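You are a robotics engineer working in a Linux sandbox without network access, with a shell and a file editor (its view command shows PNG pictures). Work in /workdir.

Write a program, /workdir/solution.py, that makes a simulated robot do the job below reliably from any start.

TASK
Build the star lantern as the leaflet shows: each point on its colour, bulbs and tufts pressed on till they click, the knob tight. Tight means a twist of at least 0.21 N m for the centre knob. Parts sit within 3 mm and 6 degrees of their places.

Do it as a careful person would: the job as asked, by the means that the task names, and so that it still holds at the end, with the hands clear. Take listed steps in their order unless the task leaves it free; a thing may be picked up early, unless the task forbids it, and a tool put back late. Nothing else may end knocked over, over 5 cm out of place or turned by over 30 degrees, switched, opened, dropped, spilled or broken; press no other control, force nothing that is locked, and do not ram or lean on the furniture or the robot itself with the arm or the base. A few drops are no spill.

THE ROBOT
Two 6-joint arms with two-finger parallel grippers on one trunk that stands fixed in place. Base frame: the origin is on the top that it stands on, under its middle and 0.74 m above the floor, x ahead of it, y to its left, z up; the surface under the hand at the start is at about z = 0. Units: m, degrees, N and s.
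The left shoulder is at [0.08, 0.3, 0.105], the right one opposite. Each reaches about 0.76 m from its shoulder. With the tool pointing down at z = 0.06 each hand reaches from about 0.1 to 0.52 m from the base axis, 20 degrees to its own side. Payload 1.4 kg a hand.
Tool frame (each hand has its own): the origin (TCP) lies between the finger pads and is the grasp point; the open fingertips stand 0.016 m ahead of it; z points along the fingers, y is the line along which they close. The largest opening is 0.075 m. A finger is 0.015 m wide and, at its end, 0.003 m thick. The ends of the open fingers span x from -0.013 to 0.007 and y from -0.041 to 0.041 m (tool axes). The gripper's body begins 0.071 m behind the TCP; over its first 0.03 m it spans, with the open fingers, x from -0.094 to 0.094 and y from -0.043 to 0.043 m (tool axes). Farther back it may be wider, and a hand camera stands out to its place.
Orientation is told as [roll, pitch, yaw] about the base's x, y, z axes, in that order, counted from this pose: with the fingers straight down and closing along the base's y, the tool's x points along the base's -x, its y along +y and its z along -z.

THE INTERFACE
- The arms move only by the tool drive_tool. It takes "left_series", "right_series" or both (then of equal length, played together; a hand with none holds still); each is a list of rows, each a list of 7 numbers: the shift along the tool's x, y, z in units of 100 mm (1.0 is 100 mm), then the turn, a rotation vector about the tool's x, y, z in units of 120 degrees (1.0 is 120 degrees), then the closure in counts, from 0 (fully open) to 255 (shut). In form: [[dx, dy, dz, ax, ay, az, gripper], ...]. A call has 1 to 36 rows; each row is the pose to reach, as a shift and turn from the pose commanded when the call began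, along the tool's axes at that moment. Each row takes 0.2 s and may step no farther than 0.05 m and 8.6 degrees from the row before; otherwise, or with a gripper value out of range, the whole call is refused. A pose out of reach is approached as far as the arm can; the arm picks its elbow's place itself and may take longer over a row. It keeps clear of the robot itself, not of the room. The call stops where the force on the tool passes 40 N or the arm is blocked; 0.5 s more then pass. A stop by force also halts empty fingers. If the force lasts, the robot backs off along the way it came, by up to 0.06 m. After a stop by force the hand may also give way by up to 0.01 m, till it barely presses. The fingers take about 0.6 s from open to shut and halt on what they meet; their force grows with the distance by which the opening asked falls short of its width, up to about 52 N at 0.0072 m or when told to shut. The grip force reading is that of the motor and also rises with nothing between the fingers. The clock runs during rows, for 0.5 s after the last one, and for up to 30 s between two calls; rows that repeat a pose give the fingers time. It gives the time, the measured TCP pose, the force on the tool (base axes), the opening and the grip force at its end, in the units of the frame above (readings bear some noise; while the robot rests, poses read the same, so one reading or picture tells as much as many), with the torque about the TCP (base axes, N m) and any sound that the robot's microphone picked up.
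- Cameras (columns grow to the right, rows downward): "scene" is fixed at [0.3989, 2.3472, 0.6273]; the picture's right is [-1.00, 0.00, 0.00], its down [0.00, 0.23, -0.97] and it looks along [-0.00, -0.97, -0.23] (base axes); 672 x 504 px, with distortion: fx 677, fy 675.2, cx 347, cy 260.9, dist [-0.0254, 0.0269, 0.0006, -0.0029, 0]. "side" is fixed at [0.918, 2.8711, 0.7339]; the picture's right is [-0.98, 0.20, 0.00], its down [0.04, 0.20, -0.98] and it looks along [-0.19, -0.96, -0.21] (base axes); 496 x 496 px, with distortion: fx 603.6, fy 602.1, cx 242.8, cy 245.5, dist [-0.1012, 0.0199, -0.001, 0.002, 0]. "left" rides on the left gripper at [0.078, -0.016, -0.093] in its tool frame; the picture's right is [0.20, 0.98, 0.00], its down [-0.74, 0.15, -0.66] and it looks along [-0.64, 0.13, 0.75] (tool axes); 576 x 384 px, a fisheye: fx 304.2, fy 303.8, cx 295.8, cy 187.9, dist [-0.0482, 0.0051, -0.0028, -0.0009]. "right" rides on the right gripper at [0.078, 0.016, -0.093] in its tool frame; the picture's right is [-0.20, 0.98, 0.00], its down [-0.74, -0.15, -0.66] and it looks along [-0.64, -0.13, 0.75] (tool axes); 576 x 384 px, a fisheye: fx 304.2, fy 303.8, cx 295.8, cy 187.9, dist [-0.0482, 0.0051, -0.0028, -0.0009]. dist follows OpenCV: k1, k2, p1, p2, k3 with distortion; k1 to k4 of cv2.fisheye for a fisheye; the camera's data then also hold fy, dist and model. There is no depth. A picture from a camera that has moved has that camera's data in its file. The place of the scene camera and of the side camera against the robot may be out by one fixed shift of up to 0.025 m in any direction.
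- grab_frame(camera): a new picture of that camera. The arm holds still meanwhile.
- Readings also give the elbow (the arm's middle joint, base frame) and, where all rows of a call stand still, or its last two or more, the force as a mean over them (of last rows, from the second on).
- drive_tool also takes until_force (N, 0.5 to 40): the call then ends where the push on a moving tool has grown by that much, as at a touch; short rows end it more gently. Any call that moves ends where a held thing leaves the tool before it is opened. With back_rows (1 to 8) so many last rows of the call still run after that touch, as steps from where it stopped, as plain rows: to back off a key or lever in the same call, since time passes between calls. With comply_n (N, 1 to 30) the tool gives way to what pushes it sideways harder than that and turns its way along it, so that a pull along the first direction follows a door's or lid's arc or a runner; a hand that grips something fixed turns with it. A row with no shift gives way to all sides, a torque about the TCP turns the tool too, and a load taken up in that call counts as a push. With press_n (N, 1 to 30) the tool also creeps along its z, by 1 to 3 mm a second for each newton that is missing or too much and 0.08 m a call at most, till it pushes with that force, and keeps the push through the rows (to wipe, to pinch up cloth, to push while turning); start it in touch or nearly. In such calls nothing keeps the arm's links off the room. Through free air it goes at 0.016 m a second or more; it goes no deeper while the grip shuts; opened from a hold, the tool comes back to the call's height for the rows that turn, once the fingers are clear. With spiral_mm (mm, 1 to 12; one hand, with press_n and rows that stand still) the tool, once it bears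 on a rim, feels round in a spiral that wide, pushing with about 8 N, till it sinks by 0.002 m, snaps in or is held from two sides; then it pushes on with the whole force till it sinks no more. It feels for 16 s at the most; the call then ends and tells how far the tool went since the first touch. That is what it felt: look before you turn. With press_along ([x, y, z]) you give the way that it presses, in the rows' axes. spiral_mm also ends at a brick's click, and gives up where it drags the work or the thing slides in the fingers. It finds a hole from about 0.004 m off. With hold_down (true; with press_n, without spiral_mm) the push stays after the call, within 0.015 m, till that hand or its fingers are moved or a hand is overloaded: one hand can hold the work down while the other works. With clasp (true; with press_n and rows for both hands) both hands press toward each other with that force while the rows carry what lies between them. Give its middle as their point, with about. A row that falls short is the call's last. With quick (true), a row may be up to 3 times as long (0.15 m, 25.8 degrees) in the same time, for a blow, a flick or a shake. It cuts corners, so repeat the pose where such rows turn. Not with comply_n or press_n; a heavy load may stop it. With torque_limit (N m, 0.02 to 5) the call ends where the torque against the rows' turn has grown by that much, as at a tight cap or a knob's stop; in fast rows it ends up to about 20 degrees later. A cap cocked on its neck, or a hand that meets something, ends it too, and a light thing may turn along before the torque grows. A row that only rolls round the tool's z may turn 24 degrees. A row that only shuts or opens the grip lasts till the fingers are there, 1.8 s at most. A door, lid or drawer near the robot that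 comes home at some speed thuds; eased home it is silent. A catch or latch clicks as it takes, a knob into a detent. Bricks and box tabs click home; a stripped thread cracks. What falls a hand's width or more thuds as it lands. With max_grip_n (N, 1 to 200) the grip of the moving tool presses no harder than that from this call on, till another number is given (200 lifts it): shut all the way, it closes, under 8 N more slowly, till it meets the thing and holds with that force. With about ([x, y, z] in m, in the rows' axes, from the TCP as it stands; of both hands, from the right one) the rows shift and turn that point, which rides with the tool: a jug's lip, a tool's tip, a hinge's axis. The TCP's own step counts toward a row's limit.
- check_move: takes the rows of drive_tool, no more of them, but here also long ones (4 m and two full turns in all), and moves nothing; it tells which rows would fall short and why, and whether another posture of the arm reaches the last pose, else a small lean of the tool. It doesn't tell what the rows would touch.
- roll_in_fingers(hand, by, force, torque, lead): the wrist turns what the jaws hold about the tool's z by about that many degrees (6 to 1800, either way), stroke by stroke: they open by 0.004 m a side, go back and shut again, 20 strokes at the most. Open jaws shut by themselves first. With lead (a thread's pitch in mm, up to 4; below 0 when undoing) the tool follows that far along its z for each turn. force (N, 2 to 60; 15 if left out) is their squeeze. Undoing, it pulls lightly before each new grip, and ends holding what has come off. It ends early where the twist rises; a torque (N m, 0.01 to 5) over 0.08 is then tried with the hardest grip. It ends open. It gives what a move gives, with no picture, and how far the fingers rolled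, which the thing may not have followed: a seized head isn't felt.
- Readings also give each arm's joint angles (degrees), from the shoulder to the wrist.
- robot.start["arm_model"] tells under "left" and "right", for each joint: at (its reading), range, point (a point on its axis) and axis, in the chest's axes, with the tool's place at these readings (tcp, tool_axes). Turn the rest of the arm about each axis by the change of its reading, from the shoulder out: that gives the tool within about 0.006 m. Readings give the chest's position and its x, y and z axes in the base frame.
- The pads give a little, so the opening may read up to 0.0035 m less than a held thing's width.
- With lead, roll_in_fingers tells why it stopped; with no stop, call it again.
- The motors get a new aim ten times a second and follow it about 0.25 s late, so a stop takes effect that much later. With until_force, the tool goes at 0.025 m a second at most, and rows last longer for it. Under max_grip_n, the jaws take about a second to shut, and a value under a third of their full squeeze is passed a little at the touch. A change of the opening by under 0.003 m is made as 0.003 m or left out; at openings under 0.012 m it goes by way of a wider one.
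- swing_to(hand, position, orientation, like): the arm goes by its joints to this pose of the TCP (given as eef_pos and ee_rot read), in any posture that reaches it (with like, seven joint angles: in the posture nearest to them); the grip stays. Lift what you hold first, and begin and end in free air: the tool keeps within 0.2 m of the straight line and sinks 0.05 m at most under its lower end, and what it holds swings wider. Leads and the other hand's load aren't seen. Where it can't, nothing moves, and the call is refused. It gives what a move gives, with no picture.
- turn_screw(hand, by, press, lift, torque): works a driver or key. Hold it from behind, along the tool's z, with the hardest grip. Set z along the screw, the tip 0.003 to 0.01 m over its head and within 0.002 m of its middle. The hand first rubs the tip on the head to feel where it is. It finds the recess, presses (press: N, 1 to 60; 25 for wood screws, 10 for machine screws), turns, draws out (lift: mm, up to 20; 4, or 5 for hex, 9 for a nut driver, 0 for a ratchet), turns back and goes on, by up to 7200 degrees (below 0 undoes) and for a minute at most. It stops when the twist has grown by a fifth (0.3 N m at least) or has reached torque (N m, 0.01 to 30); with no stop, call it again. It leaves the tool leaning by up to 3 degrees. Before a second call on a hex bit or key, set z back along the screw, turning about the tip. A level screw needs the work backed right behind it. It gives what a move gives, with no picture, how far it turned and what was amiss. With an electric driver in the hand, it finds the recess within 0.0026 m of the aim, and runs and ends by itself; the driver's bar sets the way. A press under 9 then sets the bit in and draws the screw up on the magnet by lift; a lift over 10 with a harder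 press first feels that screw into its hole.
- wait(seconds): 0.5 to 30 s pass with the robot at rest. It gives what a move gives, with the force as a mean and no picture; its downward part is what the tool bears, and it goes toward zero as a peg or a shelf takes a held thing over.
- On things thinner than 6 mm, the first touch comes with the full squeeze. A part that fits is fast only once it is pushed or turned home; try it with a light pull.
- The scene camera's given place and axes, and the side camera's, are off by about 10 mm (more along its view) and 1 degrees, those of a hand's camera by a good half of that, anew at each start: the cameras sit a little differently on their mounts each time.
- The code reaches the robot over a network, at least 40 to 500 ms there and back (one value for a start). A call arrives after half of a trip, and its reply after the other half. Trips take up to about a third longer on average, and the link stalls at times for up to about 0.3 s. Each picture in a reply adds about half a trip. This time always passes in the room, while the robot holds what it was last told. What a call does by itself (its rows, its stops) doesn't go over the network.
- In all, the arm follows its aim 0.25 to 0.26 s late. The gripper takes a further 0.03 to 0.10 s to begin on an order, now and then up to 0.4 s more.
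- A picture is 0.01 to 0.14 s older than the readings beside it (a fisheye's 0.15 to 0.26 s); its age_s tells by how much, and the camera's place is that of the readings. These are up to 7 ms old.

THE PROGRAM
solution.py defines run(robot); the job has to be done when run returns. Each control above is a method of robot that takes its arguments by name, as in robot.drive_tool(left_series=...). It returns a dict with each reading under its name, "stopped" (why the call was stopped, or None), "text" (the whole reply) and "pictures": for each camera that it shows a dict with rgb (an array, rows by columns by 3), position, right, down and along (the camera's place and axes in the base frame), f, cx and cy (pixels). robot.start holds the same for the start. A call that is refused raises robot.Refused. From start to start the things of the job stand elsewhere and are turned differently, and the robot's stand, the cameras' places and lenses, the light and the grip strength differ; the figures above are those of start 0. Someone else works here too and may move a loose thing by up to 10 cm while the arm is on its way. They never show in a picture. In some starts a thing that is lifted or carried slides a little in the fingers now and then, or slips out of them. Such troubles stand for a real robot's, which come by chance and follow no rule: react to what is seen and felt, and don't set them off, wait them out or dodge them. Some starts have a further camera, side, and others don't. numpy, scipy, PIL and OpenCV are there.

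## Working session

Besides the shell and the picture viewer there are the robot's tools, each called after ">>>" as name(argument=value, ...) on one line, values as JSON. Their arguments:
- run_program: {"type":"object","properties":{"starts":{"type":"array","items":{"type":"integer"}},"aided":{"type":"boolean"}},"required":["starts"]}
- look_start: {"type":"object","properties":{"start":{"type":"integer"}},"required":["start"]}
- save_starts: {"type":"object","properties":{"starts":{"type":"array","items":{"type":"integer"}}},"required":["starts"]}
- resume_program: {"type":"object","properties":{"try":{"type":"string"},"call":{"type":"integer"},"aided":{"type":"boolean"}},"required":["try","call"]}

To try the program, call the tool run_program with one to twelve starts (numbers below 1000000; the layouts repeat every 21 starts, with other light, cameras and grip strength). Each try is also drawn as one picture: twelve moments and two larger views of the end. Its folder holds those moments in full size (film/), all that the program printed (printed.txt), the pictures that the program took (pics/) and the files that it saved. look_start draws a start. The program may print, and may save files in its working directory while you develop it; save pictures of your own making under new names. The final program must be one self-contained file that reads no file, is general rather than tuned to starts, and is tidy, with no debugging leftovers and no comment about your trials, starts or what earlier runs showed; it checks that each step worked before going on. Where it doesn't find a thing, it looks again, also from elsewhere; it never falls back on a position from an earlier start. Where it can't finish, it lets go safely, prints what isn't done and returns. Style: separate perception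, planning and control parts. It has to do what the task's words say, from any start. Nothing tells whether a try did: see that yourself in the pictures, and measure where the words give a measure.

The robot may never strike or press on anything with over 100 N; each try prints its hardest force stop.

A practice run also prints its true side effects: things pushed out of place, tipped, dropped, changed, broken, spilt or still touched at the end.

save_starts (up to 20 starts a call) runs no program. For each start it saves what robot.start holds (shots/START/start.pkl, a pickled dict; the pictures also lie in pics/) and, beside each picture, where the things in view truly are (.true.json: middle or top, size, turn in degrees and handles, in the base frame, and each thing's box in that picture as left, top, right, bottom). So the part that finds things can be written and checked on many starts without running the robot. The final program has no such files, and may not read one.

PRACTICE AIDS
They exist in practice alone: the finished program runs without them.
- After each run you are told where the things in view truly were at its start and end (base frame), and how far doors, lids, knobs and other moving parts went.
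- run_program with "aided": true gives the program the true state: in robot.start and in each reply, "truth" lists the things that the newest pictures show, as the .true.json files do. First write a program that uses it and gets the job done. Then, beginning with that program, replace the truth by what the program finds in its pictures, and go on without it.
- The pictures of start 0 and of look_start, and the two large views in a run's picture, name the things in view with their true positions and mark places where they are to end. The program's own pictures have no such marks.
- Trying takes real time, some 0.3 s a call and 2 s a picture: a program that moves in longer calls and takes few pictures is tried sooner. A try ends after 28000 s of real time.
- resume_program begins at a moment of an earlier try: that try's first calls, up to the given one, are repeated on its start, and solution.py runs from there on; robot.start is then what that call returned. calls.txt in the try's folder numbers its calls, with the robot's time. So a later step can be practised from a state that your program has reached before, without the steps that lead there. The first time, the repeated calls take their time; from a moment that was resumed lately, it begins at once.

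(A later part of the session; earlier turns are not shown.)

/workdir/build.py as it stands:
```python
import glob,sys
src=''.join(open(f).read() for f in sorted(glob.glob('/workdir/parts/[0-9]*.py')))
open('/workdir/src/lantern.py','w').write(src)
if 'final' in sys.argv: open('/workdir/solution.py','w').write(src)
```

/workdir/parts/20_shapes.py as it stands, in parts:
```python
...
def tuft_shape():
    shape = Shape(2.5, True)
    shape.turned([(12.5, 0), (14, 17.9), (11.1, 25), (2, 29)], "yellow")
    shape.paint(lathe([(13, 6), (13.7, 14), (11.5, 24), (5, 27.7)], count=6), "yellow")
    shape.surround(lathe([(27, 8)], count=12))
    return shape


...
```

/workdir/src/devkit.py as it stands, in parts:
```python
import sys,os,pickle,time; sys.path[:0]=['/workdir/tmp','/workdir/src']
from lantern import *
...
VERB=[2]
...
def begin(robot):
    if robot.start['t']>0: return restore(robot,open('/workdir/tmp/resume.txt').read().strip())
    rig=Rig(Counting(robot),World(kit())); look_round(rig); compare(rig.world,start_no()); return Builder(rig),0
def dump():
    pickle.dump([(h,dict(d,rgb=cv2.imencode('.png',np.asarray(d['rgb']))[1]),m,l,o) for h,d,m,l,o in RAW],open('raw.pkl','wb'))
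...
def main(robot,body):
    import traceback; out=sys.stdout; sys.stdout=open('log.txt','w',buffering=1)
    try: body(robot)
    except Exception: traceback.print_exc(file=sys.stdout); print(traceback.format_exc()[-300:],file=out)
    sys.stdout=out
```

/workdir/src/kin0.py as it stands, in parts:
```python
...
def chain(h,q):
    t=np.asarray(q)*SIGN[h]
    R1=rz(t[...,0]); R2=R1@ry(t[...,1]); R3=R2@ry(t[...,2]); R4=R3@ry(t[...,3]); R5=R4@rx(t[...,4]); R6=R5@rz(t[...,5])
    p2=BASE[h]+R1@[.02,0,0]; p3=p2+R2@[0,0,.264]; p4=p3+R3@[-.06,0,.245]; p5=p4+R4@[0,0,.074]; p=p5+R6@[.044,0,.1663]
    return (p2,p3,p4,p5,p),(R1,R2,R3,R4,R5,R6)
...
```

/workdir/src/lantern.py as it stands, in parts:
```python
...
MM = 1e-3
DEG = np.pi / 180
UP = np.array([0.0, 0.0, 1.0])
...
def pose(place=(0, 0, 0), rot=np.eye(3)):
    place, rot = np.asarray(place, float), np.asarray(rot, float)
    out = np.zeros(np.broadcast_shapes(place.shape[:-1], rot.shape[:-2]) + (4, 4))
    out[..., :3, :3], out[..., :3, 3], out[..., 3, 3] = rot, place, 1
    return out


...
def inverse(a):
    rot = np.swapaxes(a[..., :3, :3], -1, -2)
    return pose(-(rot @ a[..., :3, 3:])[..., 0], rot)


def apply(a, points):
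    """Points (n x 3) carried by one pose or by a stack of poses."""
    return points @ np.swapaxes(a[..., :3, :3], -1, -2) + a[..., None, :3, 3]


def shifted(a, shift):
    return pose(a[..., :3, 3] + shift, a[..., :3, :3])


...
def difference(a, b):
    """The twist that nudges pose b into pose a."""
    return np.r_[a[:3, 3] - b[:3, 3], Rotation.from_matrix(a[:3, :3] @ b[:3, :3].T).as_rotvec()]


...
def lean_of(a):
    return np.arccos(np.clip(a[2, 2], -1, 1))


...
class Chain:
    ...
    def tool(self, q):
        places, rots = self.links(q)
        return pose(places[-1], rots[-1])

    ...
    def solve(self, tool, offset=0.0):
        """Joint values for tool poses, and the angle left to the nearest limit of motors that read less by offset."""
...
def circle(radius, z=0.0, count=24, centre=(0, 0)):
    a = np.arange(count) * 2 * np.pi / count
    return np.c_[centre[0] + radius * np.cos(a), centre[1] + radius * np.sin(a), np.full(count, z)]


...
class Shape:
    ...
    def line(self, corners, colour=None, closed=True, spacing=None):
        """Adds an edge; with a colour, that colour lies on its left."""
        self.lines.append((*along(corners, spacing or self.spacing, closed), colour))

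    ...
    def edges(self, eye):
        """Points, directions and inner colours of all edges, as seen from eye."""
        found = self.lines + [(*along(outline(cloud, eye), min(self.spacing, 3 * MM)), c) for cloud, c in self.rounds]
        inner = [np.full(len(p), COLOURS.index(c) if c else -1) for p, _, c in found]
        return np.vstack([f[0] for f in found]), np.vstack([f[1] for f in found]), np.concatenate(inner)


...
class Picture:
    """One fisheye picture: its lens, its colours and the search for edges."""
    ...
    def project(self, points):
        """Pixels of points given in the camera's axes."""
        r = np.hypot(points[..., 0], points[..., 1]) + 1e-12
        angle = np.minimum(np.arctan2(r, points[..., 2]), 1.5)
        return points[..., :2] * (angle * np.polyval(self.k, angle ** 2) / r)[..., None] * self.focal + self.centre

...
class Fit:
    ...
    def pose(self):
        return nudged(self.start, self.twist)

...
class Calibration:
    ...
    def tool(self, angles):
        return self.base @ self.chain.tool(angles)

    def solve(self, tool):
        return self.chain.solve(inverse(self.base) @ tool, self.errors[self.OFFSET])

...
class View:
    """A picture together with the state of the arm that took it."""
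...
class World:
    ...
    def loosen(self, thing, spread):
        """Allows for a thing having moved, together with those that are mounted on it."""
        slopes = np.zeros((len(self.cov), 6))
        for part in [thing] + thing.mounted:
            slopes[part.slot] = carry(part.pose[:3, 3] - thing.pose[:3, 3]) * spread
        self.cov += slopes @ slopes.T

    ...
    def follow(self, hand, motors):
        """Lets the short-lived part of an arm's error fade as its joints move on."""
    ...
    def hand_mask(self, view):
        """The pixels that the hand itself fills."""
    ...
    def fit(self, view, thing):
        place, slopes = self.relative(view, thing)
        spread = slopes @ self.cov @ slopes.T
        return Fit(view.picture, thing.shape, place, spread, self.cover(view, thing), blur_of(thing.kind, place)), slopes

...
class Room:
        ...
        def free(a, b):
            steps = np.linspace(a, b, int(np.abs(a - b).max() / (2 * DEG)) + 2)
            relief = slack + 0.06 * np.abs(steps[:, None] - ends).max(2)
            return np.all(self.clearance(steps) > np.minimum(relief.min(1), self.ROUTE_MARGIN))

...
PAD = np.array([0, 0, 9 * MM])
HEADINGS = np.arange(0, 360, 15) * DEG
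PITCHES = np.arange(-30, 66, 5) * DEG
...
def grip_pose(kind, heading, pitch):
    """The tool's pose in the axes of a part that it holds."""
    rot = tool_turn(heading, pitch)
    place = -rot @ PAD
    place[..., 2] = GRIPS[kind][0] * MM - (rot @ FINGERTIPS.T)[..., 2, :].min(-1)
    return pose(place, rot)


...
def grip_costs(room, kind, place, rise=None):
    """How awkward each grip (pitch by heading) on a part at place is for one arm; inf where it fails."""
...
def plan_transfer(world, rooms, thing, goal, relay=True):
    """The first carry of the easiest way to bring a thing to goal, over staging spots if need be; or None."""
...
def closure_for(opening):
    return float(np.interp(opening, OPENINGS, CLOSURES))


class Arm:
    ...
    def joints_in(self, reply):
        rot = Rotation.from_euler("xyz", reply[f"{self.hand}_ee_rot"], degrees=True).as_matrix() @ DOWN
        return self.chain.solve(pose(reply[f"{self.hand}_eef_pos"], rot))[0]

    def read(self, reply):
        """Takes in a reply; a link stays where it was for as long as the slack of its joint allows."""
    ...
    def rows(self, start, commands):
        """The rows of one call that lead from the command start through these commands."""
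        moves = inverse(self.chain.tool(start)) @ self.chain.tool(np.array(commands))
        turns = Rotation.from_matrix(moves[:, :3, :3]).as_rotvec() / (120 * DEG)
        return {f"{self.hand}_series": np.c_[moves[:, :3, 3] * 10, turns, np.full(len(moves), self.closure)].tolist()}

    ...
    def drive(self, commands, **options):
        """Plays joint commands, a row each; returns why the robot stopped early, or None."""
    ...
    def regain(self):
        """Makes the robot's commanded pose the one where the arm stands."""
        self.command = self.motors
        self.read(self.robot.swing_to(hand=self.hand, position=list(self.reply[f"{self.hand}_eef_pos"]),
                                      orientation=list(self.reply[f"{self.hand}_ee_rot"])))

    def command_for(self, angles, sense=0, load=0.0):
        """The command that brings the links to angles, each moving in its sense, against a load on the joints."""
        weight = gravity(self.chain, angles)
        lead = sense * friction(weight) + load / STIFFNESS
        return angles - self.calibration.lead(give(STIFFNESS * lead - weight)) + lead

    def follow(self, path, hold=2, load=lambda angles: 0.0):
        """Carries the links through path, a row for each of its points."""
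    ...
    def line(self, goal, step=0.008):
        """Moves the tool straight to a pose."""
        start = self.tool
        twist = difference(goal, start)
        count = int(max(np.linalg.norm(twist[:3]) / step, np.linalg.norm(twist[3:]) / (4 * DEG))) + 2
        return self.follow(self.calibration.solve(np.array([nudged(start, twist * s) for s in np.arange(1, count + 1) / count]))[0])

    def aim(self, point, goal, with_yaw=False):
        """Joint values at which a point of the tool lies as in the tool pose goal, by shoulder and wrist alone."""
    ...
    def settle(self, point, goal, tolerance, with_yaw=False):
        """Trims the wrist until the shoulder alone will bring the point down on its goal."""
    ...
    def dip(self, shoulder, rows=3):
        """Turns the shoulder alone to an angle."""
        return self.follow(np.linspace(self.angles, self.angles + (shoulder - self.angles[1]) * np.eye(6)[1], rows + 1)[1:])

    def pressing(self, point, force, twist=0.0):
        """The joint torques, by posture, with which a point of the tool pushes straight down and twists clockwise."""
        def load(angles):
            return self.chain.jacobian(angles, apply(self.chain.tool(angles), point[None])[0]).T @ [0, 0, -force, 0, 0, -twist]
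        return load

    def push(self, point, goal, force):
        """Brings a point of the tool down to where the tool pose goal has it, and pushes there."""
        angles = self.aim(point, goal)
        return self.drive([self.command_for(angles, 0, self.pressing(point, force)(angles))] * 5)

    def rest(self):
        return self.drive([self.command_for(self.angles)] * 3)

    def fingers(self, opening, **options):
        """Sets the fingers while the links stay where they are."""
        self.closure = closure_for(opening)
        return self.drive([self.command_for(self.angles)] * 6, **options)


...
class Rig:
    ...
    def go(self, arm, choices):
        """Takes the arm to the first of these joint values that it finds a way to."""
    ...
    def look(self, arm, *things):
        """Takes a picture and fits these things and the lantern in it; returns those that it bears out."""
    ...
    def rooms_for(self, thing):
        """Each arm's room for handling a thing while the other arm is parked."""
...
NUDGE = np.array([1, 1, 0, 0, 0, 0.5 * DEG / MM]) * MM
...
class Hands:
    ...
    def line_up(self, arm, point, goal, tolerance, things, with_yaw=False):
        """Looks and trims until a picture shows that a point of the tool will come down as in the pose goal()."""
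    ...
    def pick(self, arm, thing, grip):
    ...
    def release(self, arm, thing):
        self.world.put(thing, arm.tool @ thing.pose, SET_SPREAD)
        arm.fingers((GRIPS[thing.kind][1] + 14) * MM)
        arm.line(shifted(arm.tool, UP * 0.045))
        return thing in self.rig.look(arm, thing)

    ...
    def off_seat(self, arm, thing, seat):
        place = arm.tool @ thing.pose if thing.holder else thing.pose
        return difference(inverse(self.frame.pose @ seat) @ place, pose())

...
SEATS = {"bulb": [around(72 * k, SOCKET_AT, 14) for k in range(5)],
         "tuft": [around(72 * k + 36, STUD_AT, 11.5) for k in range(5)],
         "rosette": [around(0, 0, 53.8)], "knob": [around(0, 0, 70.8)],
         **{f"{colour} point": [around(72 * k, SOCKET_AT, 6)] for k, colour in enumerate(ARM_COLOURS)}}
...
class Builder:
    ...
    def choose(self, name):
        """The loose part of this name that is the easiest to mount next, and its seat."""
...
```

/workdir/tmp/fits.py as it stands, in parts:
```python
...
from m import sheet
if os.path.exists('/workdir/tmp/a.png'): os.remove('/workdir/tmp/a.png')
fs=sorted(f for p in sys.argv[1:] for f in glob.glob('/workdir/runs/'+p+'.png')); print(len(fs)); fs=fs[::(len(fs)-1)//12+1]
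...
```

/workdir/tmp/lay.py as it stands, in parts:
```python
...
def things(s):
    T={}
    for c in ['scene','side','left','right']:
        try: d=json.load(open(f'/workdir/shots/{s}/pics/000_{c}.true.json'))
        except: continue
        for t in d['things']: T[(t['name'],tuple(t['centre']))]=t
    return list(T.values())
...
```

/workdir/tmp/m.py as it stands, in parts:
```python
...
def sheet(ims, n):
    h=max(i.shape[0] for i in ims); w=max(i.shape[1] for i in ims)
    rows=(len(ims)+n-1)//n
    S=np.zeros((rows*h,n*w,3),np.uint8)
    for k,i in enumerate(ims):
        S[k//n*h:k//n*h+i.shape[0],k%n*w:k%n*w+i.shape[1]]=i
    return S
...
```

```bash
cd /workdir && echo /workdir/runs/022_start0/ck693.pkl > tmp/resume.txt && cat > solution.py <<'EOF'
import sys; sys.path[:0]=['/workdir/src']
from devkit import *
show=[1000]*3+[1/DEG]*3
def body(robot):
    B,step=begin(robot); rig=B.rig; W=B.world; a=rig.arms['left']; fr=B.frame; H=B.hands; VERB[0]=0
    for n in range(5):
        th,i=B.choose('tuft'); tr=plan_transfer(W,rig.rooms_for(th),th,fr.pose@B.free['tuft'][i]); seat=inverse(fr.pose)@tr.target
        H.pick(a,th,tr.grip); print('pitch',180-lean_of(tr.grip)/DEG)
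        def over(h,off): return shifted(fr.pose@seat@pose(off)@inverse(th.pose),UP*h)
        rig.go(a,[a.calibration.solve(over(.04,(0,0,0)))[0]]); rig.look(a,fr,th)
        def at(off):
            a.line(over(.0155,off)); H.line_up(a,lambda:th.pose[:3,3],lambda:over(.0095,off),.0004,[fr,th]); tip=th.pose[:3,3]
            a.dip(a.aim(tip,over(.0075,off))[1]); o1=H.off_seat(a,th,seat)[:3]*1000
            a.follow(np.linspace(a.angles,a.aim(tip,over(.005,off)),3)[1:],3,a.pressing(tip,2))
            print(np.array(off)*1000,'dip',o1,'2N',H.off_seat(a,th,seat)[:3]*1000)
        if n==0:
            for r in (1.2,2,2.8):
                for d in ((1,0),(0,1),(-1,0),(0,-1)):
                    at(np.r_[d,0]*r*MM); a.rest(); a.line(shifted(a.tool,UP*.016))
        at(np.r_[[(3,0),(0,3),(-3,0),(0,-3),(2,2)][n],0]*MM); a.rest()
        al=a.chain.tool(a.command)[:3,:3].T@-UP; t0=a.reply['t']
        r=rig.robot.drive_tool(**a.rows(a.command,[a.command]*2),press_n=8,spiral_mm=8,press_along=list(al))
        a.command=a.joints_in(r); a.read(r); print('spiral',r['t']-t0,r['stopped'],[l for l in r['text'].split('\n') if not l.startswith(('left_','right_','chest','t:'))],H.off_seat(a,th,seat)*show,r['left_wrist_force']); a.regain()
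        W.loosen(fr,2*NUDGE); rig.look(a,fr,th); print('after',H.off_seat(a,th,seat)*show,fr.pose[:2,3]*1000)
        H.release(a,th); fr.mounted.append(th); B.free['tuft'].pop(i)
def run(robot): main(robot,body)
EOF
```

```text
(no output)
```

>>> resume_program(try="022_start0", call=693)

```text
start 0: the program ran to its end; ended at 1828 s after 341 calls; force stops 0; side effects: none; picture: runs/023_start0/film.png
truly, at the start (base frame, m): star frame middle [0.471, 0.162, 0.039], turned -129.0 degrees; red star point middle [0.639, 0.358, 0.032], turned 45.0 degrees; yellow star point middle [0.35, -0.033, 0.032], turned -42.0 degrees; green star point middle [0.718, 0.282, 0.032], turned 49.0 degrees; blue star point middle [0.531, 0.47, 0.032], turned 47.0 degrees; white star point middle [0.303, -0.145, 0.032], turned -48.0 degrees; centre rosette middle [0.194, -0.241, 0.009], turned -152.0 degrees; lantern bulb middle [0.236, 0.254, 0.022], turned -132.0 degrees; lantern bulb middle [0.208, 0.222, 0.022], turned -132.0 degrees; lantern bulb middle [0.18, 0.191, 0.022], turned -132.0 degrees; lantern bulb middle [0.152, 0.16, 0.022], turned -132.0 degrees; lantern bulb middle [0.125, 0.128, 0.022], turned -132.0 degrees; tinsel tuft middle [0.264, 0.083, 0.014], turned -130.0 degrees; tinsel tuft middle [0.208, 0.046, 0.014], turned -111.0 degrees; tinsel tuft middle [0.239, -0.028, 0.014], turned -138.0 degrees; tinsel tuft middle [0.182, -0.13, 0.014], turned -134.0 degrees
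truly, at the end (base frame, m): star frame middle [0.47, 0.162, 0.039], turned -129.0 degrees; red star point middle [0.531, 0.112, 0.038], turned -39.0 degrees; yellow star point middle [0.434, 0.086, 0.038], turned -111.0 degrees; green star point middle [0.381, 0.17, 0.038], turned 177.0 degrees; blue star point middle [0.443, 0.246, 0.038], turned 105.0 degrees; white star point middle [0.536, 0.212, 0.038], turned 33.0 degrees; centre rosette middle [0.465, 0.166, 0.062], turned -100.0 degrees; tinsel tuft middle [0.472, 0.279, 0.014], turned -66.0 degrees; tinsel tuft middle [0.352, 0.092, 0.027], turned -58.0 degrees; tinsel tuft middle [0.61, 0.16, 0.029], turned -107.0 degrees; tinsel tuft middle [0.513, -0.029, 0.013], turned 140.0 degrees; tinsel tuft middle [0.335, 0.246, 0.013], turned -98.0 degrees; centre knob middle [0.465, 0.166, 0.081], turned -142.0 degrees; lantern leaflet middle [0.76, -0.02, 0.133], turned -134.0 degrees; bulb block middle [0.182, 0.19, 0.008], turned -132.0 degrees
```

```bash
cd /workdir && grep -v "fit #" runs/023_start0/log.txt | cut -c1-330
```

```text
pitch 15.0
[1.2 0.  0. ] dip [ 1.01 -0.47  7.62] 2N [ 1.31 -0.81  1.33]
[0.  1.2 0. ] dip [ 0.03  0.8  10.12] 2N [ 0.06  0.66 10.15]
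[-1.2  0.   0. ] dip [-0.94 -0.21 10.15] 2N [-0.98 -0.01  9.97]
[ 0.  -1.2  0. ] dip [ 0.29 -0.71  5.57] 2N [ 0.77 -1.18  0.75]
[2. 0. 0.] dip [ 1.42 -0.4   5.42] 2N [ 1.41 -0.43  1.02]
[0. 2. 0.] dip [-0.23  1.99 10.04] 2N [-0.15  2.02  9.98]
[-2.  0.  0.] dip [-1.91 -0.42  9.96] 2N [-1.86 -0.46  9.98]
[ 0. -2.  0.] dip [ 0.14 -1.13  6.8 ] 2N [ 0.41 -1.4   0.52]
[2.8 0.  0. ] dip [ 3.06 -0.38  9.9 ] 2N [ 2.91 -0.22 10.11]
[0.  2.8 0. ] dip [-0.47  2.57  9.92] 2N [-0.38  2.54  9.86]
[-2.8  0.   0. ] dip [-2.62 -0.47 10.11] 2N [-2.56 -0.61 10.17]
[ 0.  -2.8  0. ] dip [ 0.31 -3.24 10.16] 2N [ 0.4  -3.18 10.08]
[3. 0. 0.] dip [ 2.88 -0.06  9.9 ] 2N [ 2.99 -0.04  9.83]
spiral 17.899999999999864 None ["left joints allow a turn about the tool's z of: [130.0, -110.0]", 'the left tool went since the first touch: [0.0004, -0.0007, 0.0001]'] [ 2.16 -0.97  9.44  1.89 -0.25 -0.5 ] [-2.6, 3.4, 13.9]
after [ 3.39 -0.29  9.83  2.04 -0.33 -0.64] [462.97 171.41]
pitch 15.0
[0. 3. 0.] dip [-0.13  2.89  9.58] 2N [-0.03  3.02  9.78]
spiral 17.90000000000009 None ["left joints allow a turn about the tool's z of: [120.0, -120.0]", 'the left tool went since the first touch: [0.0008, -0.0011, 0.0001]'] [-0.9   1.94  9.27  1.98 -1.42 -0.01] [1.7, 3.5, 14.5]
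after [-0.34  2.58  9.79  2.14 -1.72  0.1 ] [463.7  172.05]
pitch 15.0
[-3.  0.  0.] dip [-3.27 -0.17 10.49] 2N [-2.96 -0.   10.61]
spiral 17.899999999999864 None ["left joints allow a turn about the tool's z of: [120.0, -120.0]", 'the left tool went since the first touch: [0.0006, -0.0004, -0.0003]'] [-3.01 -2.02  9.2  -0.63 -2.59 -0.11] [5.6, 0.6, 12.7]
after [-1.72 -2.09 10.07 -0.52 -2.81 -0.21] [463.49 171.93]
pitch 25.0
[ 0. -3.  0.] dip [-0.14 -2.83  9.9 ] 2N [-0.08 -2.83 10.  ]
spiral 17.90000000000009 None ["left joints allow a turn about the tool's z of: [140.0, -100.0]", 'the left tool went since the first touch: [0.0011, -0.0006, 0.0001]'] [-1.6  -5.7   8.65 -4.33  0.13 -0.33] [-6.0, 4.6, 11.3]
after [-1.23 -7.07 10.35 -4.49  0.05 -0.26] [463.13 171.63]
pitch 30.0
[2. 2. 0.] dip [ 1.9   1.69 11.44] 2N [ 2.15  2.24 10.89]
spiral 17.90000000000009 None ["left joints allow a turn about the tool's z of: [80.0, -150.0]", 'the left tool went since the first touch: [0.0011, 0.0002, -0.0001]'] [ 3.06 -2.37  8.83 -3.77 -5.77 -0.41] [-12.3, 4.6, 11.4]
after [ 3.93 -2.34 11.43 -4.13 -5.98 -0.27] [463.88 171.87]
```

```bash
cd /workdir && ls runs/022_start0/pics | head -8 && ls runs/022_start0/pics | wc -l && cat tmp/m.py | head -30 && cat tmp/shapefit.py | head -60
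```

```text
755_left.json
755_left.png
757_left.json
757_left.png
759_left.json
759_left.png
761_left.json
761_left.png
112
import pickle, numpy as np, cv2, sys, json
def sheet(ims, n):
    h=max(i.shape[0] for i in ims); w=max(i.shape[1] for i in ims)
    rows=(len(ims)+n-1)//n
    S=np.zeros((rows*h,n*w,3),np.uint8)
    for k,i in enumerate(ims):
        S[k//n*h:k//n*h+i.shape[0],k%n*w:k%n*w+i.shape[1]]=i
    return S
if __name__=='__main__':
    D=[pickle.load(open(f'shots/{s}/start.pkl','rb')) for s in range(20)]
    for a in range(0,20,4):
        ims=[]
        for s in range(a,a+4):
            p=D[s]['pictures']
            for c in ['left','right']:
                im=p[c]['rgb'][:,:,::-1].copy(); cv2.putText(im,f'{s} {c}',(10,20),0,0.7,(0,255,255),2); ims.append(im)
            ims.append(cv2.resize(p['scene']['rgb'][:,:,::-1],(512,384)))
        cv2.imwrite(f'tmp/s{a}.png',sheet(ims,3))
    for s in range(20):
        p=D[s]['pictures']
        print(s,p['scene']['position'],p['scene']['rgb'].shape,p['left']['rgb'].shape,p['left']['f'],p['left']['model'], 'side' in p and p['side']['position'], D[s]['left_eef_pos'],D[s]['right_eef_pos'],D[s]['chest position'])
from crop import *
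from scipy.optimize import least_squares
from scipy.spatial import cKDTree
def mk_point(p):
    body=[(p[0],0),(p[1],p[2]),(p[3],p[4]),(p[3],-p[4]),(p[1],-p[2])]
    sh=point_shape('red',body,p[5],((p[6],p[5]),(p[6],p[7]),(p[8],p[9]))); sh.off=p[10]*MM; return sh
def mk_bulb(p): return bulb_shape(((p[0],10),(p[1],13),(p[2],p[3]),(p[4],p[5]),(p[6],p[7])))
def mk_tuft(p): return tuft_shape(((p[0],0),(p[1],p[2]),(p[3],p[4]),(p[5],p[6])))
def mk_knob(p): return knob_shape(((p[0],0),(p[0],p[1])),((p[2],p[1]),(p[2],p[3]),(p[4],p[5])))
def mk_rosette(p): return rosette_shape(42,p[0],p[1],((p[2],p[0]),(p[2],p[3])),p[4])
J={'point':(mk_point,[80,-9.5,38.6,-44,15,48,8,59,5,63,0],[.018,0,.03]),'bulb':(mk_bulb,[8.5,9,9.2,26,7.5,30,3,32.5],[0,0,.018]),'tuft':(mk_tuft,[12,14,20,10,26,2,29],[0,0,.012]),
 'knob':(mk_knob,[15,9,15,15,8,21],[0,0,.01]),'rosette':(mk_rosette,[5,27,14,18,4.5],[0,0,.005])}
for kind in sys.argv[1:]:
    mk,p0,mid=J[kind]; p0=np.array(p0,float); p=p0.copy(); S=[]
    for d,run,i,j,c,rel,e in sightings(kind):
        if (run,e['hand']) in (('006_start5','right'),('006_start1','right')): continue
        pic=Picture(e['pic'])
        if free(pic,rel,mid) and d<.36: S.append([pic,rel,np.zeros(2)])
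        if len(S)==45: break
    def model(sh,s,dense=False):
        rel=s[1]@pose([getattr(sh,'off',0),0,0]); eye=inverse(rel)[:3,3]; P,T,inn=sh.edges(eye); k=~hidden(P,eye,sh.faces)|dense
        uv,n,_=image_edges(s[0],apply(rel,P[k]),T[k]@rel[:3,:3].T); return uv+s[2],n
    for L in (4,3,2.5,2,2):
        sh=mk(p); M=[]
        for s in S:
            for _ in range(2):
                uv,n=model(sh,s); d,st=s[0].find_edges(uv,n,L); w=st*s[0].inside(uv)/(1+(d/(L/3))**2); ds=np.linalg.solve(n.T@(n*w[:,None])+np.eye(2)*.5,n.T@(w*d)-s[2]*.5); s[2]=s[2]+ds
            M.append((uv+n*d[:,None],n,np.sqrt(st*s[0].inside(uv))))
        def f(p):
            sh=mk(p); out=[(p-p0)*.5]
            for s,(m,n0,w) in zip(S,M):
                uv,n=model(sh,s,True); i=cKDTree(np.c_[uv,n*3]).query(np.c_[m,n0*3])[1]; out.append(w*((m-uv[i])*n[i]).sum(1))
            return np.concatenate(out)
        r=f(p); Jc=np.array([(f(p+e*.25)-f(p-e*.25))/.5 for e in np.eye(len(p))]).T; Jc=np.clip(Jc,-3,3); dp=np.zeros(len(p))
        for _ in range(5):
            w=1/(1+((r+Jc@dp)/.7)**2); dp=-np.linalg.solve(Jc.T@(Jc*w[:,None]),Jc.T@(w*r))
        p=p+dp
    print(kind,len(S),p.round(2).tolist(),np.median(np.abs(r)),np.std([s[2] for s in S],0))
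```

```bash
cd /workdir && cat > tmp/z.py <<'EOF'
import sys,glob,cv2,numpy as np; sys.path[:0]=['/workdir/tmp']
from m import sheet
run=sys.argv[1]; idx=eval(sys.argv[2]); x0,y0,w=eval(sys.argv[3]); n=int(sys.argv[4]); out=int(sys.argv[5]) if len(sys.argv)>5 else 380
fs=sorted(glob.glob(f'/workdir/runs/{run}/pics/*.png'),key=lambda f:int(f.split('/')[-1].split('_')[0])); ims=[]
for i in idx:
    im=cv2.imread(fs[i]); im=im if w==0 else im[y0:y0+w,x0:x0+w]; im=cv2.resize(im[::-1,::-1],None,fx=out/im.shape[1],fy=out/im.shape[1],interpolation=cv2.INTER_CUBIC)
    im=(255*(im/255)**.75).astype(np.uint8); cv2.putText(im,str(i),(3,14),0,.5,(0,255,255),1); ims.append(im)
cv2.imwrite('/workdir/tmp/a.png',sheet(ims,n))
EOF
python tmp/z.py 022_start0 "[3,5,6,8,9,11,20,22]" "(215,70,170)" 4
```

```text
(no output)
```

View /workdir/tmp/a.png

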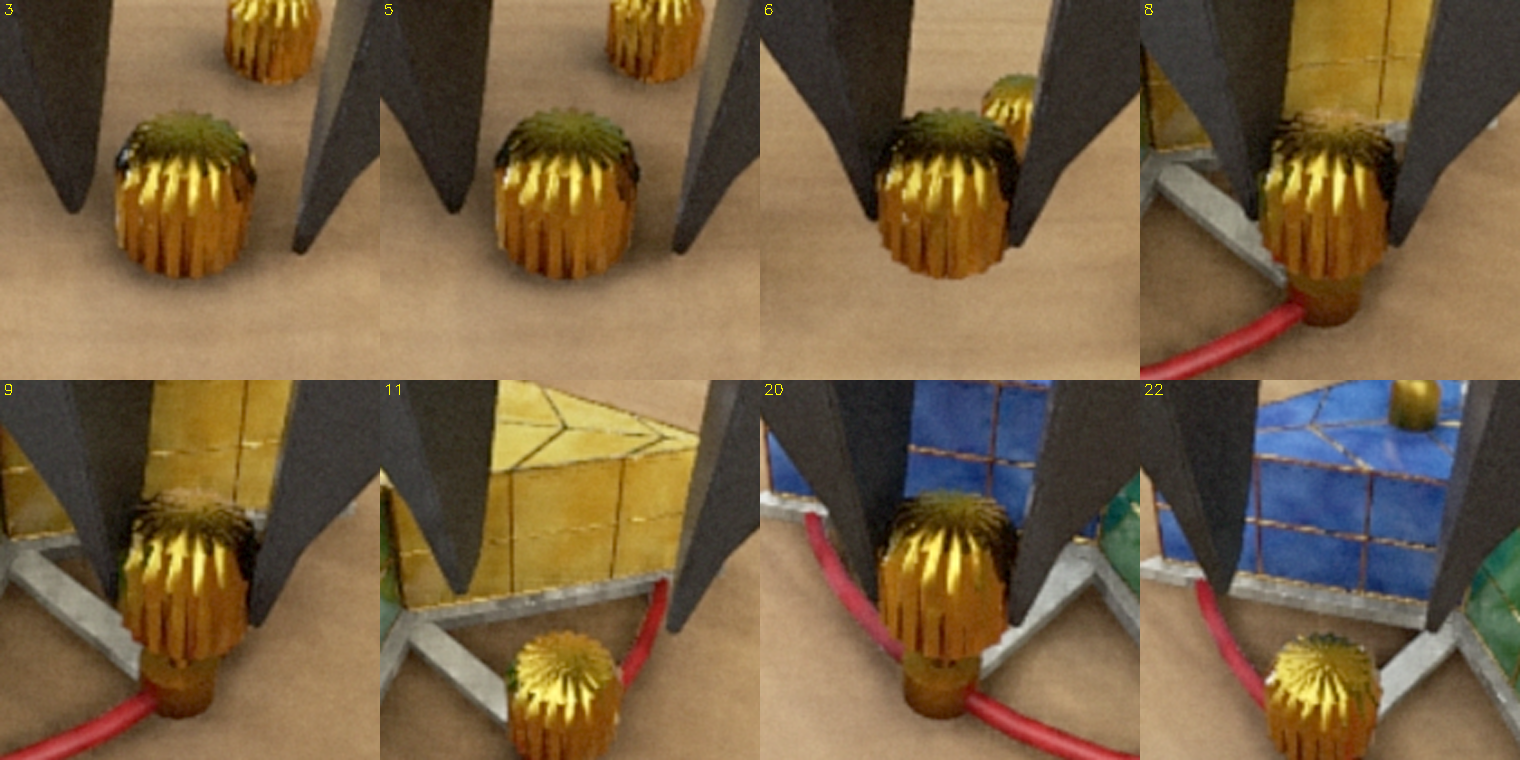

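```bash
cd /workdir && for r in 016 017 018; do grep -h "^  ==\|offered\|5 N\|rest\|released\|pressed" runs/${r}_start0/log.txt | cut -c1-90; done | head -70
```

```text
  == blue point left final True cost 1.20 pitch 25 [0.45 0.24]
  offered [-0.68  0.06  3.76  0.74 -0.25 -0.02]
  5 N [-0.64 -1.16 -0.08  0.88 -0.49  0.07] []
  rest [-0.79 -0.99 -0.09  0.88 -0.46  0.  ]
  released False [-0.81 -0.98 -0.09  0.88 -0.46 -0.01] []
  == green point left final False cost 7.60 pitch 55 [0.41 0.39]
  == green point left final False cost 7.60 pitch 55 [0.41 0.39]
  == green point left final True cost 1.20 pitch 10 [0.4  0.18]
  offered [ 0.5  -0.1   1.95 -0.11 -0.75  0.02]
  5 N [ 0.86 -0.08  1.83 -0.1  -0.83  0.04] []
  rest [ 1.02  0.39  1.93 -0.05 -0.74 -0.08]
  released True [ 1.    0.6   1.94 -0.04 -0.64  0.26] []
  == rosette left final True cost 3.10 pitch 45 [0.47 0.17]
  offered [ 0.46 -0.8  24.76  0.18 -0.16 -0.15]
  5 N [ 1.15 -2.03  0.8   2.59  0.91 -0.15] []
  rest [ 1.06 -2.91  1.19  2.43  0.84 -0.22]
  released True [ 0.06 -0.24  0.95  2.41  0.83 -0.21] []
  == knob left final True cost 3.50 pitch 20 [0.47 0.17]
  offered [ 0.37 -0.36  6.24  0.72 -0.55 -0.13]
  5 N [ 0.59 -0.47  6.12  0.71 -0.61 -0.11] []
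  rest [ 0.14 -0.87  6.42  0.86 -0.61 -0.39]grep: runs/016_start0/log.txt: No such file or directory
```

```bash
cd /workdir && echo /workdir/runs/022_start0/ck882.pkl > tmp/resume.txt && cat > solution.py <<'EOF'
import sys; sys.path[:0]=['/workdir/src']
from devkit import *
def body(robot):
    B,step=begin(robot); rig=B.rig; W=B.world; a=rig.arms['left']; fr=B.frame; H=B.hands; VERB[0]=0
    T=[t for t in fr.mounted if t.kind=='tuft']; T.pop(3); T.append([t for t in fr.mounted if t.kind=='knob'][0]); D=[]
    a.fingers(.075); rng=np.random.default_rng(1)
    for th in T:
        seat=min(SEATS[th.kind],key=lambda s:np.linalg.norm((fr.pose@s-th.pose)[:3,3]))
        room=rig.room(a); c=grip_costs(room,th.kind,shifted(th.pose,UP*.035),.02); idx=np.argwhere(c<7); rng.shuffle(idx)
        for p,h in idx[:7]:
            try: rig.go(a,[a.calibration.solve(shifted(th.pose,UP*(.035+.01*rng.random()))@grip_pose(th.kind,HEADINGS[h],PITCHES[p]))[0]])
            except Trouble: continue
            rig.look(a); D.append((pickle.dumps(W),RAW[-1],W.things.index(th),seat))
    pickle.dump(D,open('seated.pkl','wb')); print(len(D))
def run(robot): main(robot,body)
EOF
```

```text
(no output)
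```

>>> resume_program(try="022_start0", call=882)

```text
start 0: the program ran to its end; ended at 1722 s after 72 calls; force stops 0; side effects: none; picture: runs/024_start0/film.png
truly, at the start (base frame, m): star frame middle [0.471, 0.162, 0.039], turned -129.0 degrees; red star point middle [0.639, 0.358, 0.032], turned 45.0 degrees; yellow star point middle [0.35, -0.033, 0.032], turned -42.0 degrees; green star point middle [0.718, 0.282, 0.032], turned 49.0 degrees; blue star point middle [0.531, 0.47, 0.032], turned 47.0 degrees; white star point middle [0.303, -0.145, 0.032], turned -48.0 degrees; centre rosette middle [0.194, -0.241, 0.009], turned -152.0 degrees; lantern bulb middle [0.236, 0.254, 0.022], turned -132.0 degrees; lantern bulb middle [0.208, 0.222, 0.022], turned -132.0 degrees; lantern bulb middle [0.18, 0.191, 0.022], turned -132.0 degrees; lantern bulb middle [0.152, 0.16, 0.022], turned -132.0 degrees; lantern bulb middle [0.125, 0.128, 0.022], turned -132.0 degrees; tinsel tuft middle [0.264, 0.083, 0.014], turned -130.0 degrees; tinsel tuft middle [0.208, 0.046, 0.014], turned -111.0 degrees; tinsel tuft middle [0.239, -0.028, 0.014], turned -138.0 degrees; tinsel tuft middle [0.182, -0.13, 0.014], turned -134.0 degrees
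truly, at the end (base frame, m): star frame middle [0.47, 0.162, 0.039], turned -129.0 degrees; red star point middle [0.531, 0.112, 0.038], turned -39.0 degrees; yellow star point middle [0.434, 0.086, 0.038], turned -111.0 degrees; green star point middle [0.381, 0.17, 0.038], turned 177.0 degrees; blue star point middle [0.443, 0.246, 0.038], turned 105.0 degrees; white star point middle [0.536, 0.212, 0.038], turned 33.0 degrees; centre rosette middle [0.465, 0.166, 0.062], turned -100.0 degrees; tinsel tuft middle [0.513, 0.292, 0.025], turned -89.0 degrees; tinsel tuft middle [0.352, 0.092, 0.025], turned -77.0 degrees; tinsel tuft middle [0.599, 0.159, 0.025], turned -126.0 degrees; tinsel tuft middle [0.473, 0.051, 0.013], turned 57.0 degrees; tinsel tuft middle [0.359, 0.25, 0.025], turned -84.0 degrees; centre knob middle [0.465, 0.166, 0.081], turned -142.0 degrees; bulb block middle [0.182, 0.19, 0.008], turned -132.0 degrees; lantern leaflet middle [0.76, -0.02, 0.133], turned -134.0 degrees
```

```bash
cd /workdir && tail -5 runs/024_start0/log.txt | cut -c1-200; cat > tmp/seat1.py <<'EOF'
import sys; sys.path[:0]=['/workdir/src','/workdir/tmp']
from devkit import *
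from m import sheet
D=pickle.load(open('/workdir/runs/024_start0/seated.pkl','rb')); ims=[]; S=[]
for w,(h,d,m,l,o),i,seat in D:
    W=pickle.loads(w); v=View(h,Picture(d),m,l,o); fr=W.things[0]; th=W.things[i]
    f,_=W.fit(v,fr)
    if not f.good or f.count<100: continue
    rel=f.pose@seat@pose([0,0,-.0005*(th.kind=='tuft')]); S.append((th.kind,d,rel,W.hand_mask(v)))
    P,T,_=th.shape.edges(inverse(rel)[:3,3]); px=v.picture.project(apply(rel,P)); c=(px.min(0)+px.max(0))/2; s=4.2
    im=cv2.warpAffine(np.asarray(d['rgb'])[:,:,::-1],np.array([[-s,0,150+c[0]*s],[0,-s,150+c[1]*s]]),(300,300),flags=cv2.INTER_CUBIC); im=(255*(im/255)**.75).astype(np.uint8)
    for u in (c-px)*s+150: cv2.circle(im,tuple((u*16).astype(int)),16,(255,0,255),-1,cv2.LINE_AA,4)
    cv2.putText(im,f'{f.count} {f.match:.2f}',(3,14),0,.5,(0,255,255),1); ims.append(im)
print(len(ims)); cv2.imwrite('/workdir/tmp/a.png',sheet(ims[::(len(ims)-1)//15+1],5)); pickle.dump(S,open('/workdir/tmp/seat.pkl','wb'))
EOF
python tmp/seat1.py
```

```text
   fit #1 frame good0 m0.62 t0.56 n112 [-0.85  0.33  0.1  -0.02 -0.   -0.11]
   fit #12 frame good0 m0.74 t0.50 n140 [ 0.23  0.52  0.26 -0.05  0.01  0.05]
   fit #13 frame good0 m0.61 t0.68 n111 [-0.53  0.73  0.39 -0.08 -0.06  0.01]
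   fit #16 blue point good0 m0.99 t0.08 n139 [-0.33 -0.45 -0.89  0.3   0.07 -0.32]
35
9
```

View /workdir/tmp/a.png

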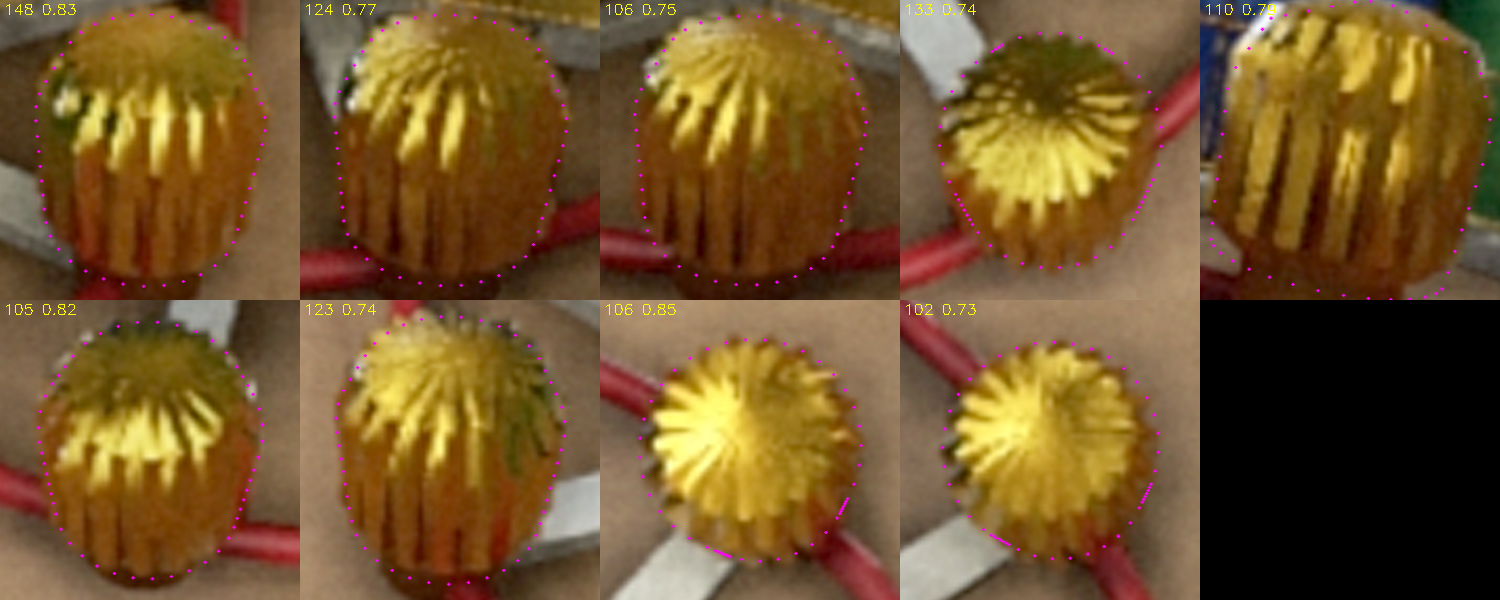

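```bash
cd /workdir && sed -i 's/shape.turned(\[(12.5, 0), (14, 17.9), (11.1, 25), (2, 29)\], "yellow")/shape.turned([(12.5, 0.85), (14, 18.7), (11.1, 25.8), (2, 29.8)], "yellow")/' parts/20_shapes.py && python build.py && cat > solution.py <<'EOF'
import sys; sys.path[:0]=['/workdir/src']
from devkit import *
def body(robot):
    B,step=begin(robot); rig=B.rig; W=B.world; a=rig.arms['left']; fr=B.frame; H=B.hands; VERB[0]=0
    T=[t for t in fr.mounted if t.kind=='tuft']
    for th,p in ((T[1],10),(T[2],20),(T[4],35)):
        room=rig.rooms_for(th)['left']; c=grip_costs(room,'tuft',th.pose)[np.argmin(abs(PITCHES-p*DEG))]; g=grip_pose('tuft',HEADINGS[c.argmin()],p*DEG)
        a.closure=closure_for(.045); goal=th.pose@g; rig.go(a,[a.calibration.solve(shifted(goal,UP*.05))[0]]); rig.look(a,th); goal=th.pose@g
        a.line(shifted(goal,UP*.005)); a.settle(PAD,goal,.001); a.dip(a.aim(PAD,goal)[1]); a.fingers(0,max_grip_n=60); goal=a.tool; tip=(inverse(goal)@th.pose)[:3,3]
        print('r',np.hypot(*(th.pose[:2,3]-[.06,.3])),'pitch',p,'grip',a.reply['left_grip_force'])
        for F in range(20,54,3):
            an=a.aim(tip,goal); c=a.command_for(an,0,a.pressing(tip,F)(an)); s=a.push(tip,goal,F); e=difference(a.chain.tool(c),a.chain.tool(a.motors))
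            print(F,a.reply['left_wrist_force'],'err',e[:3]*1000,round(np.linalg.norm(e[:3])*1000),round(np.linalg.norm(e[3:])/DEG,1),(c-a.motors)/DEG,'dz',round((a.tool-goal)[2,3]*1000,1),s and s[:70])
            if s: break
        a.push(tip,goal,15); al=a.chain.tool(a.command)[:3,:3].T@-UP
        r=rig.robot.drive_tool(**a.rows(a.command,[a.command]*20),press_n=30,press_along=list(al)); print('press_n',r['stopped'],r['left_wrist_force'],r.get('left_mean force')); a.command=a.joints_in(r); a.read(r); a.regain()
        a.rest(); a.fingers(.045); a.line(shifted(a.tool,UP*.05))
def run(robot): main(robot,body)
EOF
```

```text
(no output)
```

>>> resume_program(try="022_start0", call=882)

```text
start 0: the program ran to its end; ended at 1664 s after 66 calls; force stops 1, the hardest at 40 N; side effects: none; picture: runs/025_start0/film.png
truly, at the start (base frame, m): star frame middle [0.471, 0.162, 0.039], turned -129.0 degrees; red star point middle [0.639, 0.358, 0.032], turned 45.0 degrees; yellow star point middle [0.35, -0.033, 0.032], turned -42.0 degrees; green star point middle [0.718, 0.282, 0.032], turned 49.0 degrees; blue star point middle [0.531, 0.47, 0.032], turned 47.0 degrees; white star point middle [0.303, -0.145, 0.032], turned -48.0 degrees; centre rosette middle [0.194, -0.241, 0.009], turned -152.0 degrees; lantern bulb middle [0.236, 0.254, 0.022], turned -132.0 degrees; lantern bulb middle [0.208, 0.222, 0.022], turned -132.0 degrees; lantern bulb middle [0.18, 0.191, 0.022], turned -132.0 degrees; lantern bulb middle [0.152, 0.16, 0.022], turned -132.0 degrees; lantern bulb middle [0.125, 0.128, 0.022], turned -132.0 degrees; tinsel tuft middle [0.264, 0.083, 0.014], turned -130.0 degrees; tinsel tuft middle [0.208, 0.046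, 0.014], turned -111.0 degrees; tinsel tuft middle [0.239, -0.028, 0.014], turned -138.0 degrees; tinsel tuft middle [0.182, -0.13, 0.014], turned -134.0 degrees
truly, at the end (base frame, m): star frame middle [0.47, 0.162, 0.039], turned -129.0 degrees; red star point middle [0.531, 0.112, 0.038], turned -39.0 degrees; yellow star point middle [0.434, 0.086, 0.038], turned -111.0 degrees; green star point middle [0.381, 0.17, 0.038], turned 177.0 degrees; blue star point middle [0.443, 0.246, 0.038], turned 105.0 degrees; white star point middle [0.536, 0.212, 0.038], turned 33.0 degrees; centre rosette middle [0.465, 0.166, 0.062], turned -100.0 degrees; tinsel tuft middle [0.513, 0.292, 0.025], turned -84.0 degrees; tinsel tuft middle [0.352, 0.092, 0.025], turned -77.0 degrees; tinsel tuft middle [0.599, 0.159, 0.025], turned -124.0 degrees; tinsel tuft middle [0.473, 0.051, 0.013], turned 57.0 degrees; tinsel tuft middle [0.36, 0.25, 0.025], turned -82.0 degrees; centre knob middle [0.465, 0.166, 0.081], turned -142.0 degrees; lantern leaflet middle [0.76, -0.02, 0.133], turned -134.0 degrees; bulb block middle [0.182, 0.19, 0.008], turned -132.0 degrees
```

```bash
cd /workdir && grep -v "fit #" runs/025_start0/log.txt | cut -c1-220
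```

```text
r 0.3001798845067381 pitch 10 grip 52.1
20 [3.5, -0.8, 19.6] err [-19.19   3.43 -31.85] 37 5.7 [-0.06  4.04  3.37 -1.7  -0.36 -0.09] dz -0.3 None
23 [1.1, -0.5, 24.1] err [-23.37   4.37 -37.97] 45 7.0 [-0.    5.08  3.83 -1.87 -0.34 -0.04] dz 0.2 None
26 [0.9, -0.1, 26.1] err [-26.89   4.48 -41.53] 50 7.8 [-0.14  5.6   4.31 -2.11 -0.5  -0.18] dz 0.6 None
29 [1.4, -0.4, 29.0] err [-30.07   5.64 -45.12] 55 8.5 [-0.02  6.07  4.81 -2.38 -0.48 -0.01] dz 1.0 None
32 [1.4, 0.9, 31.8] err [-32.78   6.37 -49.34] 60 9.4 [ 0.01  6.87  5.05 -2.52 -0.57 -0.14] dz 1.1 None
35 [-1.5, 0.3, 34.8] err [-36.35   7.25 -53.41] 65 10.2 [ 0.02  7.4   5.63 -2.86 -0.66 -0.11] dz 1.1 None
38 [-2.1, 0.2, 36.9] err [-39.33   7.98 -57.37] 70 11.0 [ 0.1   8.12  5.95 -3.06 -0.63 -0.15] dz 1.0 None
41 [-1.1, 0.7, 0.8] err [-47.5    9.19 -67.54] 83 13.3 [-0.06  9.61  6.98 -3.27 -0.92 -0.14] dz -0.6 stopped in row 4 (left hand): the force on the tool passed its limit a
press_n None [-0.7, -1.2, 31.6] [0.28, 0.02, 28.28]
r 0.45001728406021774 pitch 20 grip 52.1
20 [1.8, -0.1, 20.5] err [-51.68   1.08 -61.71] 81 14.3 [ 0.04  6.24  4.51  3.52 -0.13 -0.03] dz 1.0 None
23 [-3.0, -0.1, 23.4] err [-59.49   1.63 -70.83] 93 16.6 [ 0.09  7.73  4.68  4.17 -0.12  0.05] dz 3.5 None
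26 [-1.9, -0.1, 26.2] err [-67.21   1.37 -75.43] 101 18.3 [ 0.01  8.46  5.13  4.7  -0.24 -0.04] dz 1.7 None
29 [-3.3, -0.8, 28.2] err [-75.72   1.29 -82.31] 112 20.3 [-0.01  9.33  5.91  5.02 -0.25 -0.03] dz 1.9 None
32 [0.8, -0.4, 1.4] err [-91.17   2.4  -98.79] 134 24.5 [ 0.05 11.3   6.96  6.26 -0.4   0.1 ] dz -0.0 stopped in row 4 (left hand): the arm was blocked; the commanded pose 
press_n None [-1.8, 1.0, 31.2] [-0.28, -0.16, 26.73]
r 0.5542687193070909 pitch 35 grip 52.1
20 [-1.0, -0.1, 19.6] err [-82.46  15.87 -96.93] 128 22.6 [-0.01  7.74  5.21  9.51  3.09 -0.33] dz 0.9 None
23 [3.3, -0.9, 1.2] err [-103.34   20.38 -119.72] 159 28.3 [ 0.02 10.03  6.21 11.76  3.9  -0.02] dz 0.0 stopped in row 5 (left hand): the arm was blocked; the commanded pose 
press_n stopped in row 18 (left hand): the arm was blocked; the commanded pose is now the measured one [0.9, -0.4, 3.3] [-2.33, -0.14, 24.18]
```

```bash
cd /workdir && cat > solution.py <<'EOF'
import sys; sys.path[:0]=['/workdir/src']
from devkit import *
def body(robot):
    B,step=begin(robot); rig=B.rig; W=B.world; a=rig.arms['left']; fr=B.frame; H=B.hands; VERB[0]=0
    T=[t for t in fr.mounted if t.kind=='tuft']
    for th,p in ((T[2],20),(T[4],35)):
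        room=rig.rooms_for(th)['left']; c=grip_costs(room,'tuft',th.pose)[np.argmin(abs(PITCHES-p*DEG))]; g=grip_pose('tuft',HEADINGS[c.argmin()],p*DEG)
        a.closure=closure_for(.045); goal=th.pose@g; rig.go(a,[a.calibration.solve(shifted(goal,UP*.05))[0]]); rig.look(a,th); goal=th.pose@g
        a.line(shifted(goal,UP*.005)); a.settle(PAD,goal,.001); a.dip(a.aim(PAD,goal)[1]); a.fingers(0,max_grip_n=36); goal=a.tool; tip=(inverse(goal)@th.pose)[:3,3]
        print('r',np.hypot(*(th.pose[:2,3]-[.06,.3])),'pitch',p,'grip',a.reply['left_grip_force'])
        for F in range(20,43,4):
            an=a.aim(tip,goal); c=a.command_for(an,0,a.pressing(tip,F)(an)); t0=a.reply['t']; s=a.drive([c])
            print(F,round(a.reply['t']-t0,1),a.reply['left_wrist_force'],(c-a.motors)/DEG,'d',(a.tool-goal)[:3,3]*1000,s and s[:70])
            s=a.drive([a.command_for(an,0,a.pressing(tip,4)(an))]*3); print('   back',a.reply['left_wrist_force'],(a.tool-goal)[:3,3]*1000,s and s[:70])
        a.rest(); rig.look(a); print(fr.pose[:2,3]*1000); a.fingers(.045); a.line(shifted(a.tool,UP*.05))
def run(robot): main(robot,body)
EOF
```

```text
(no output)
```

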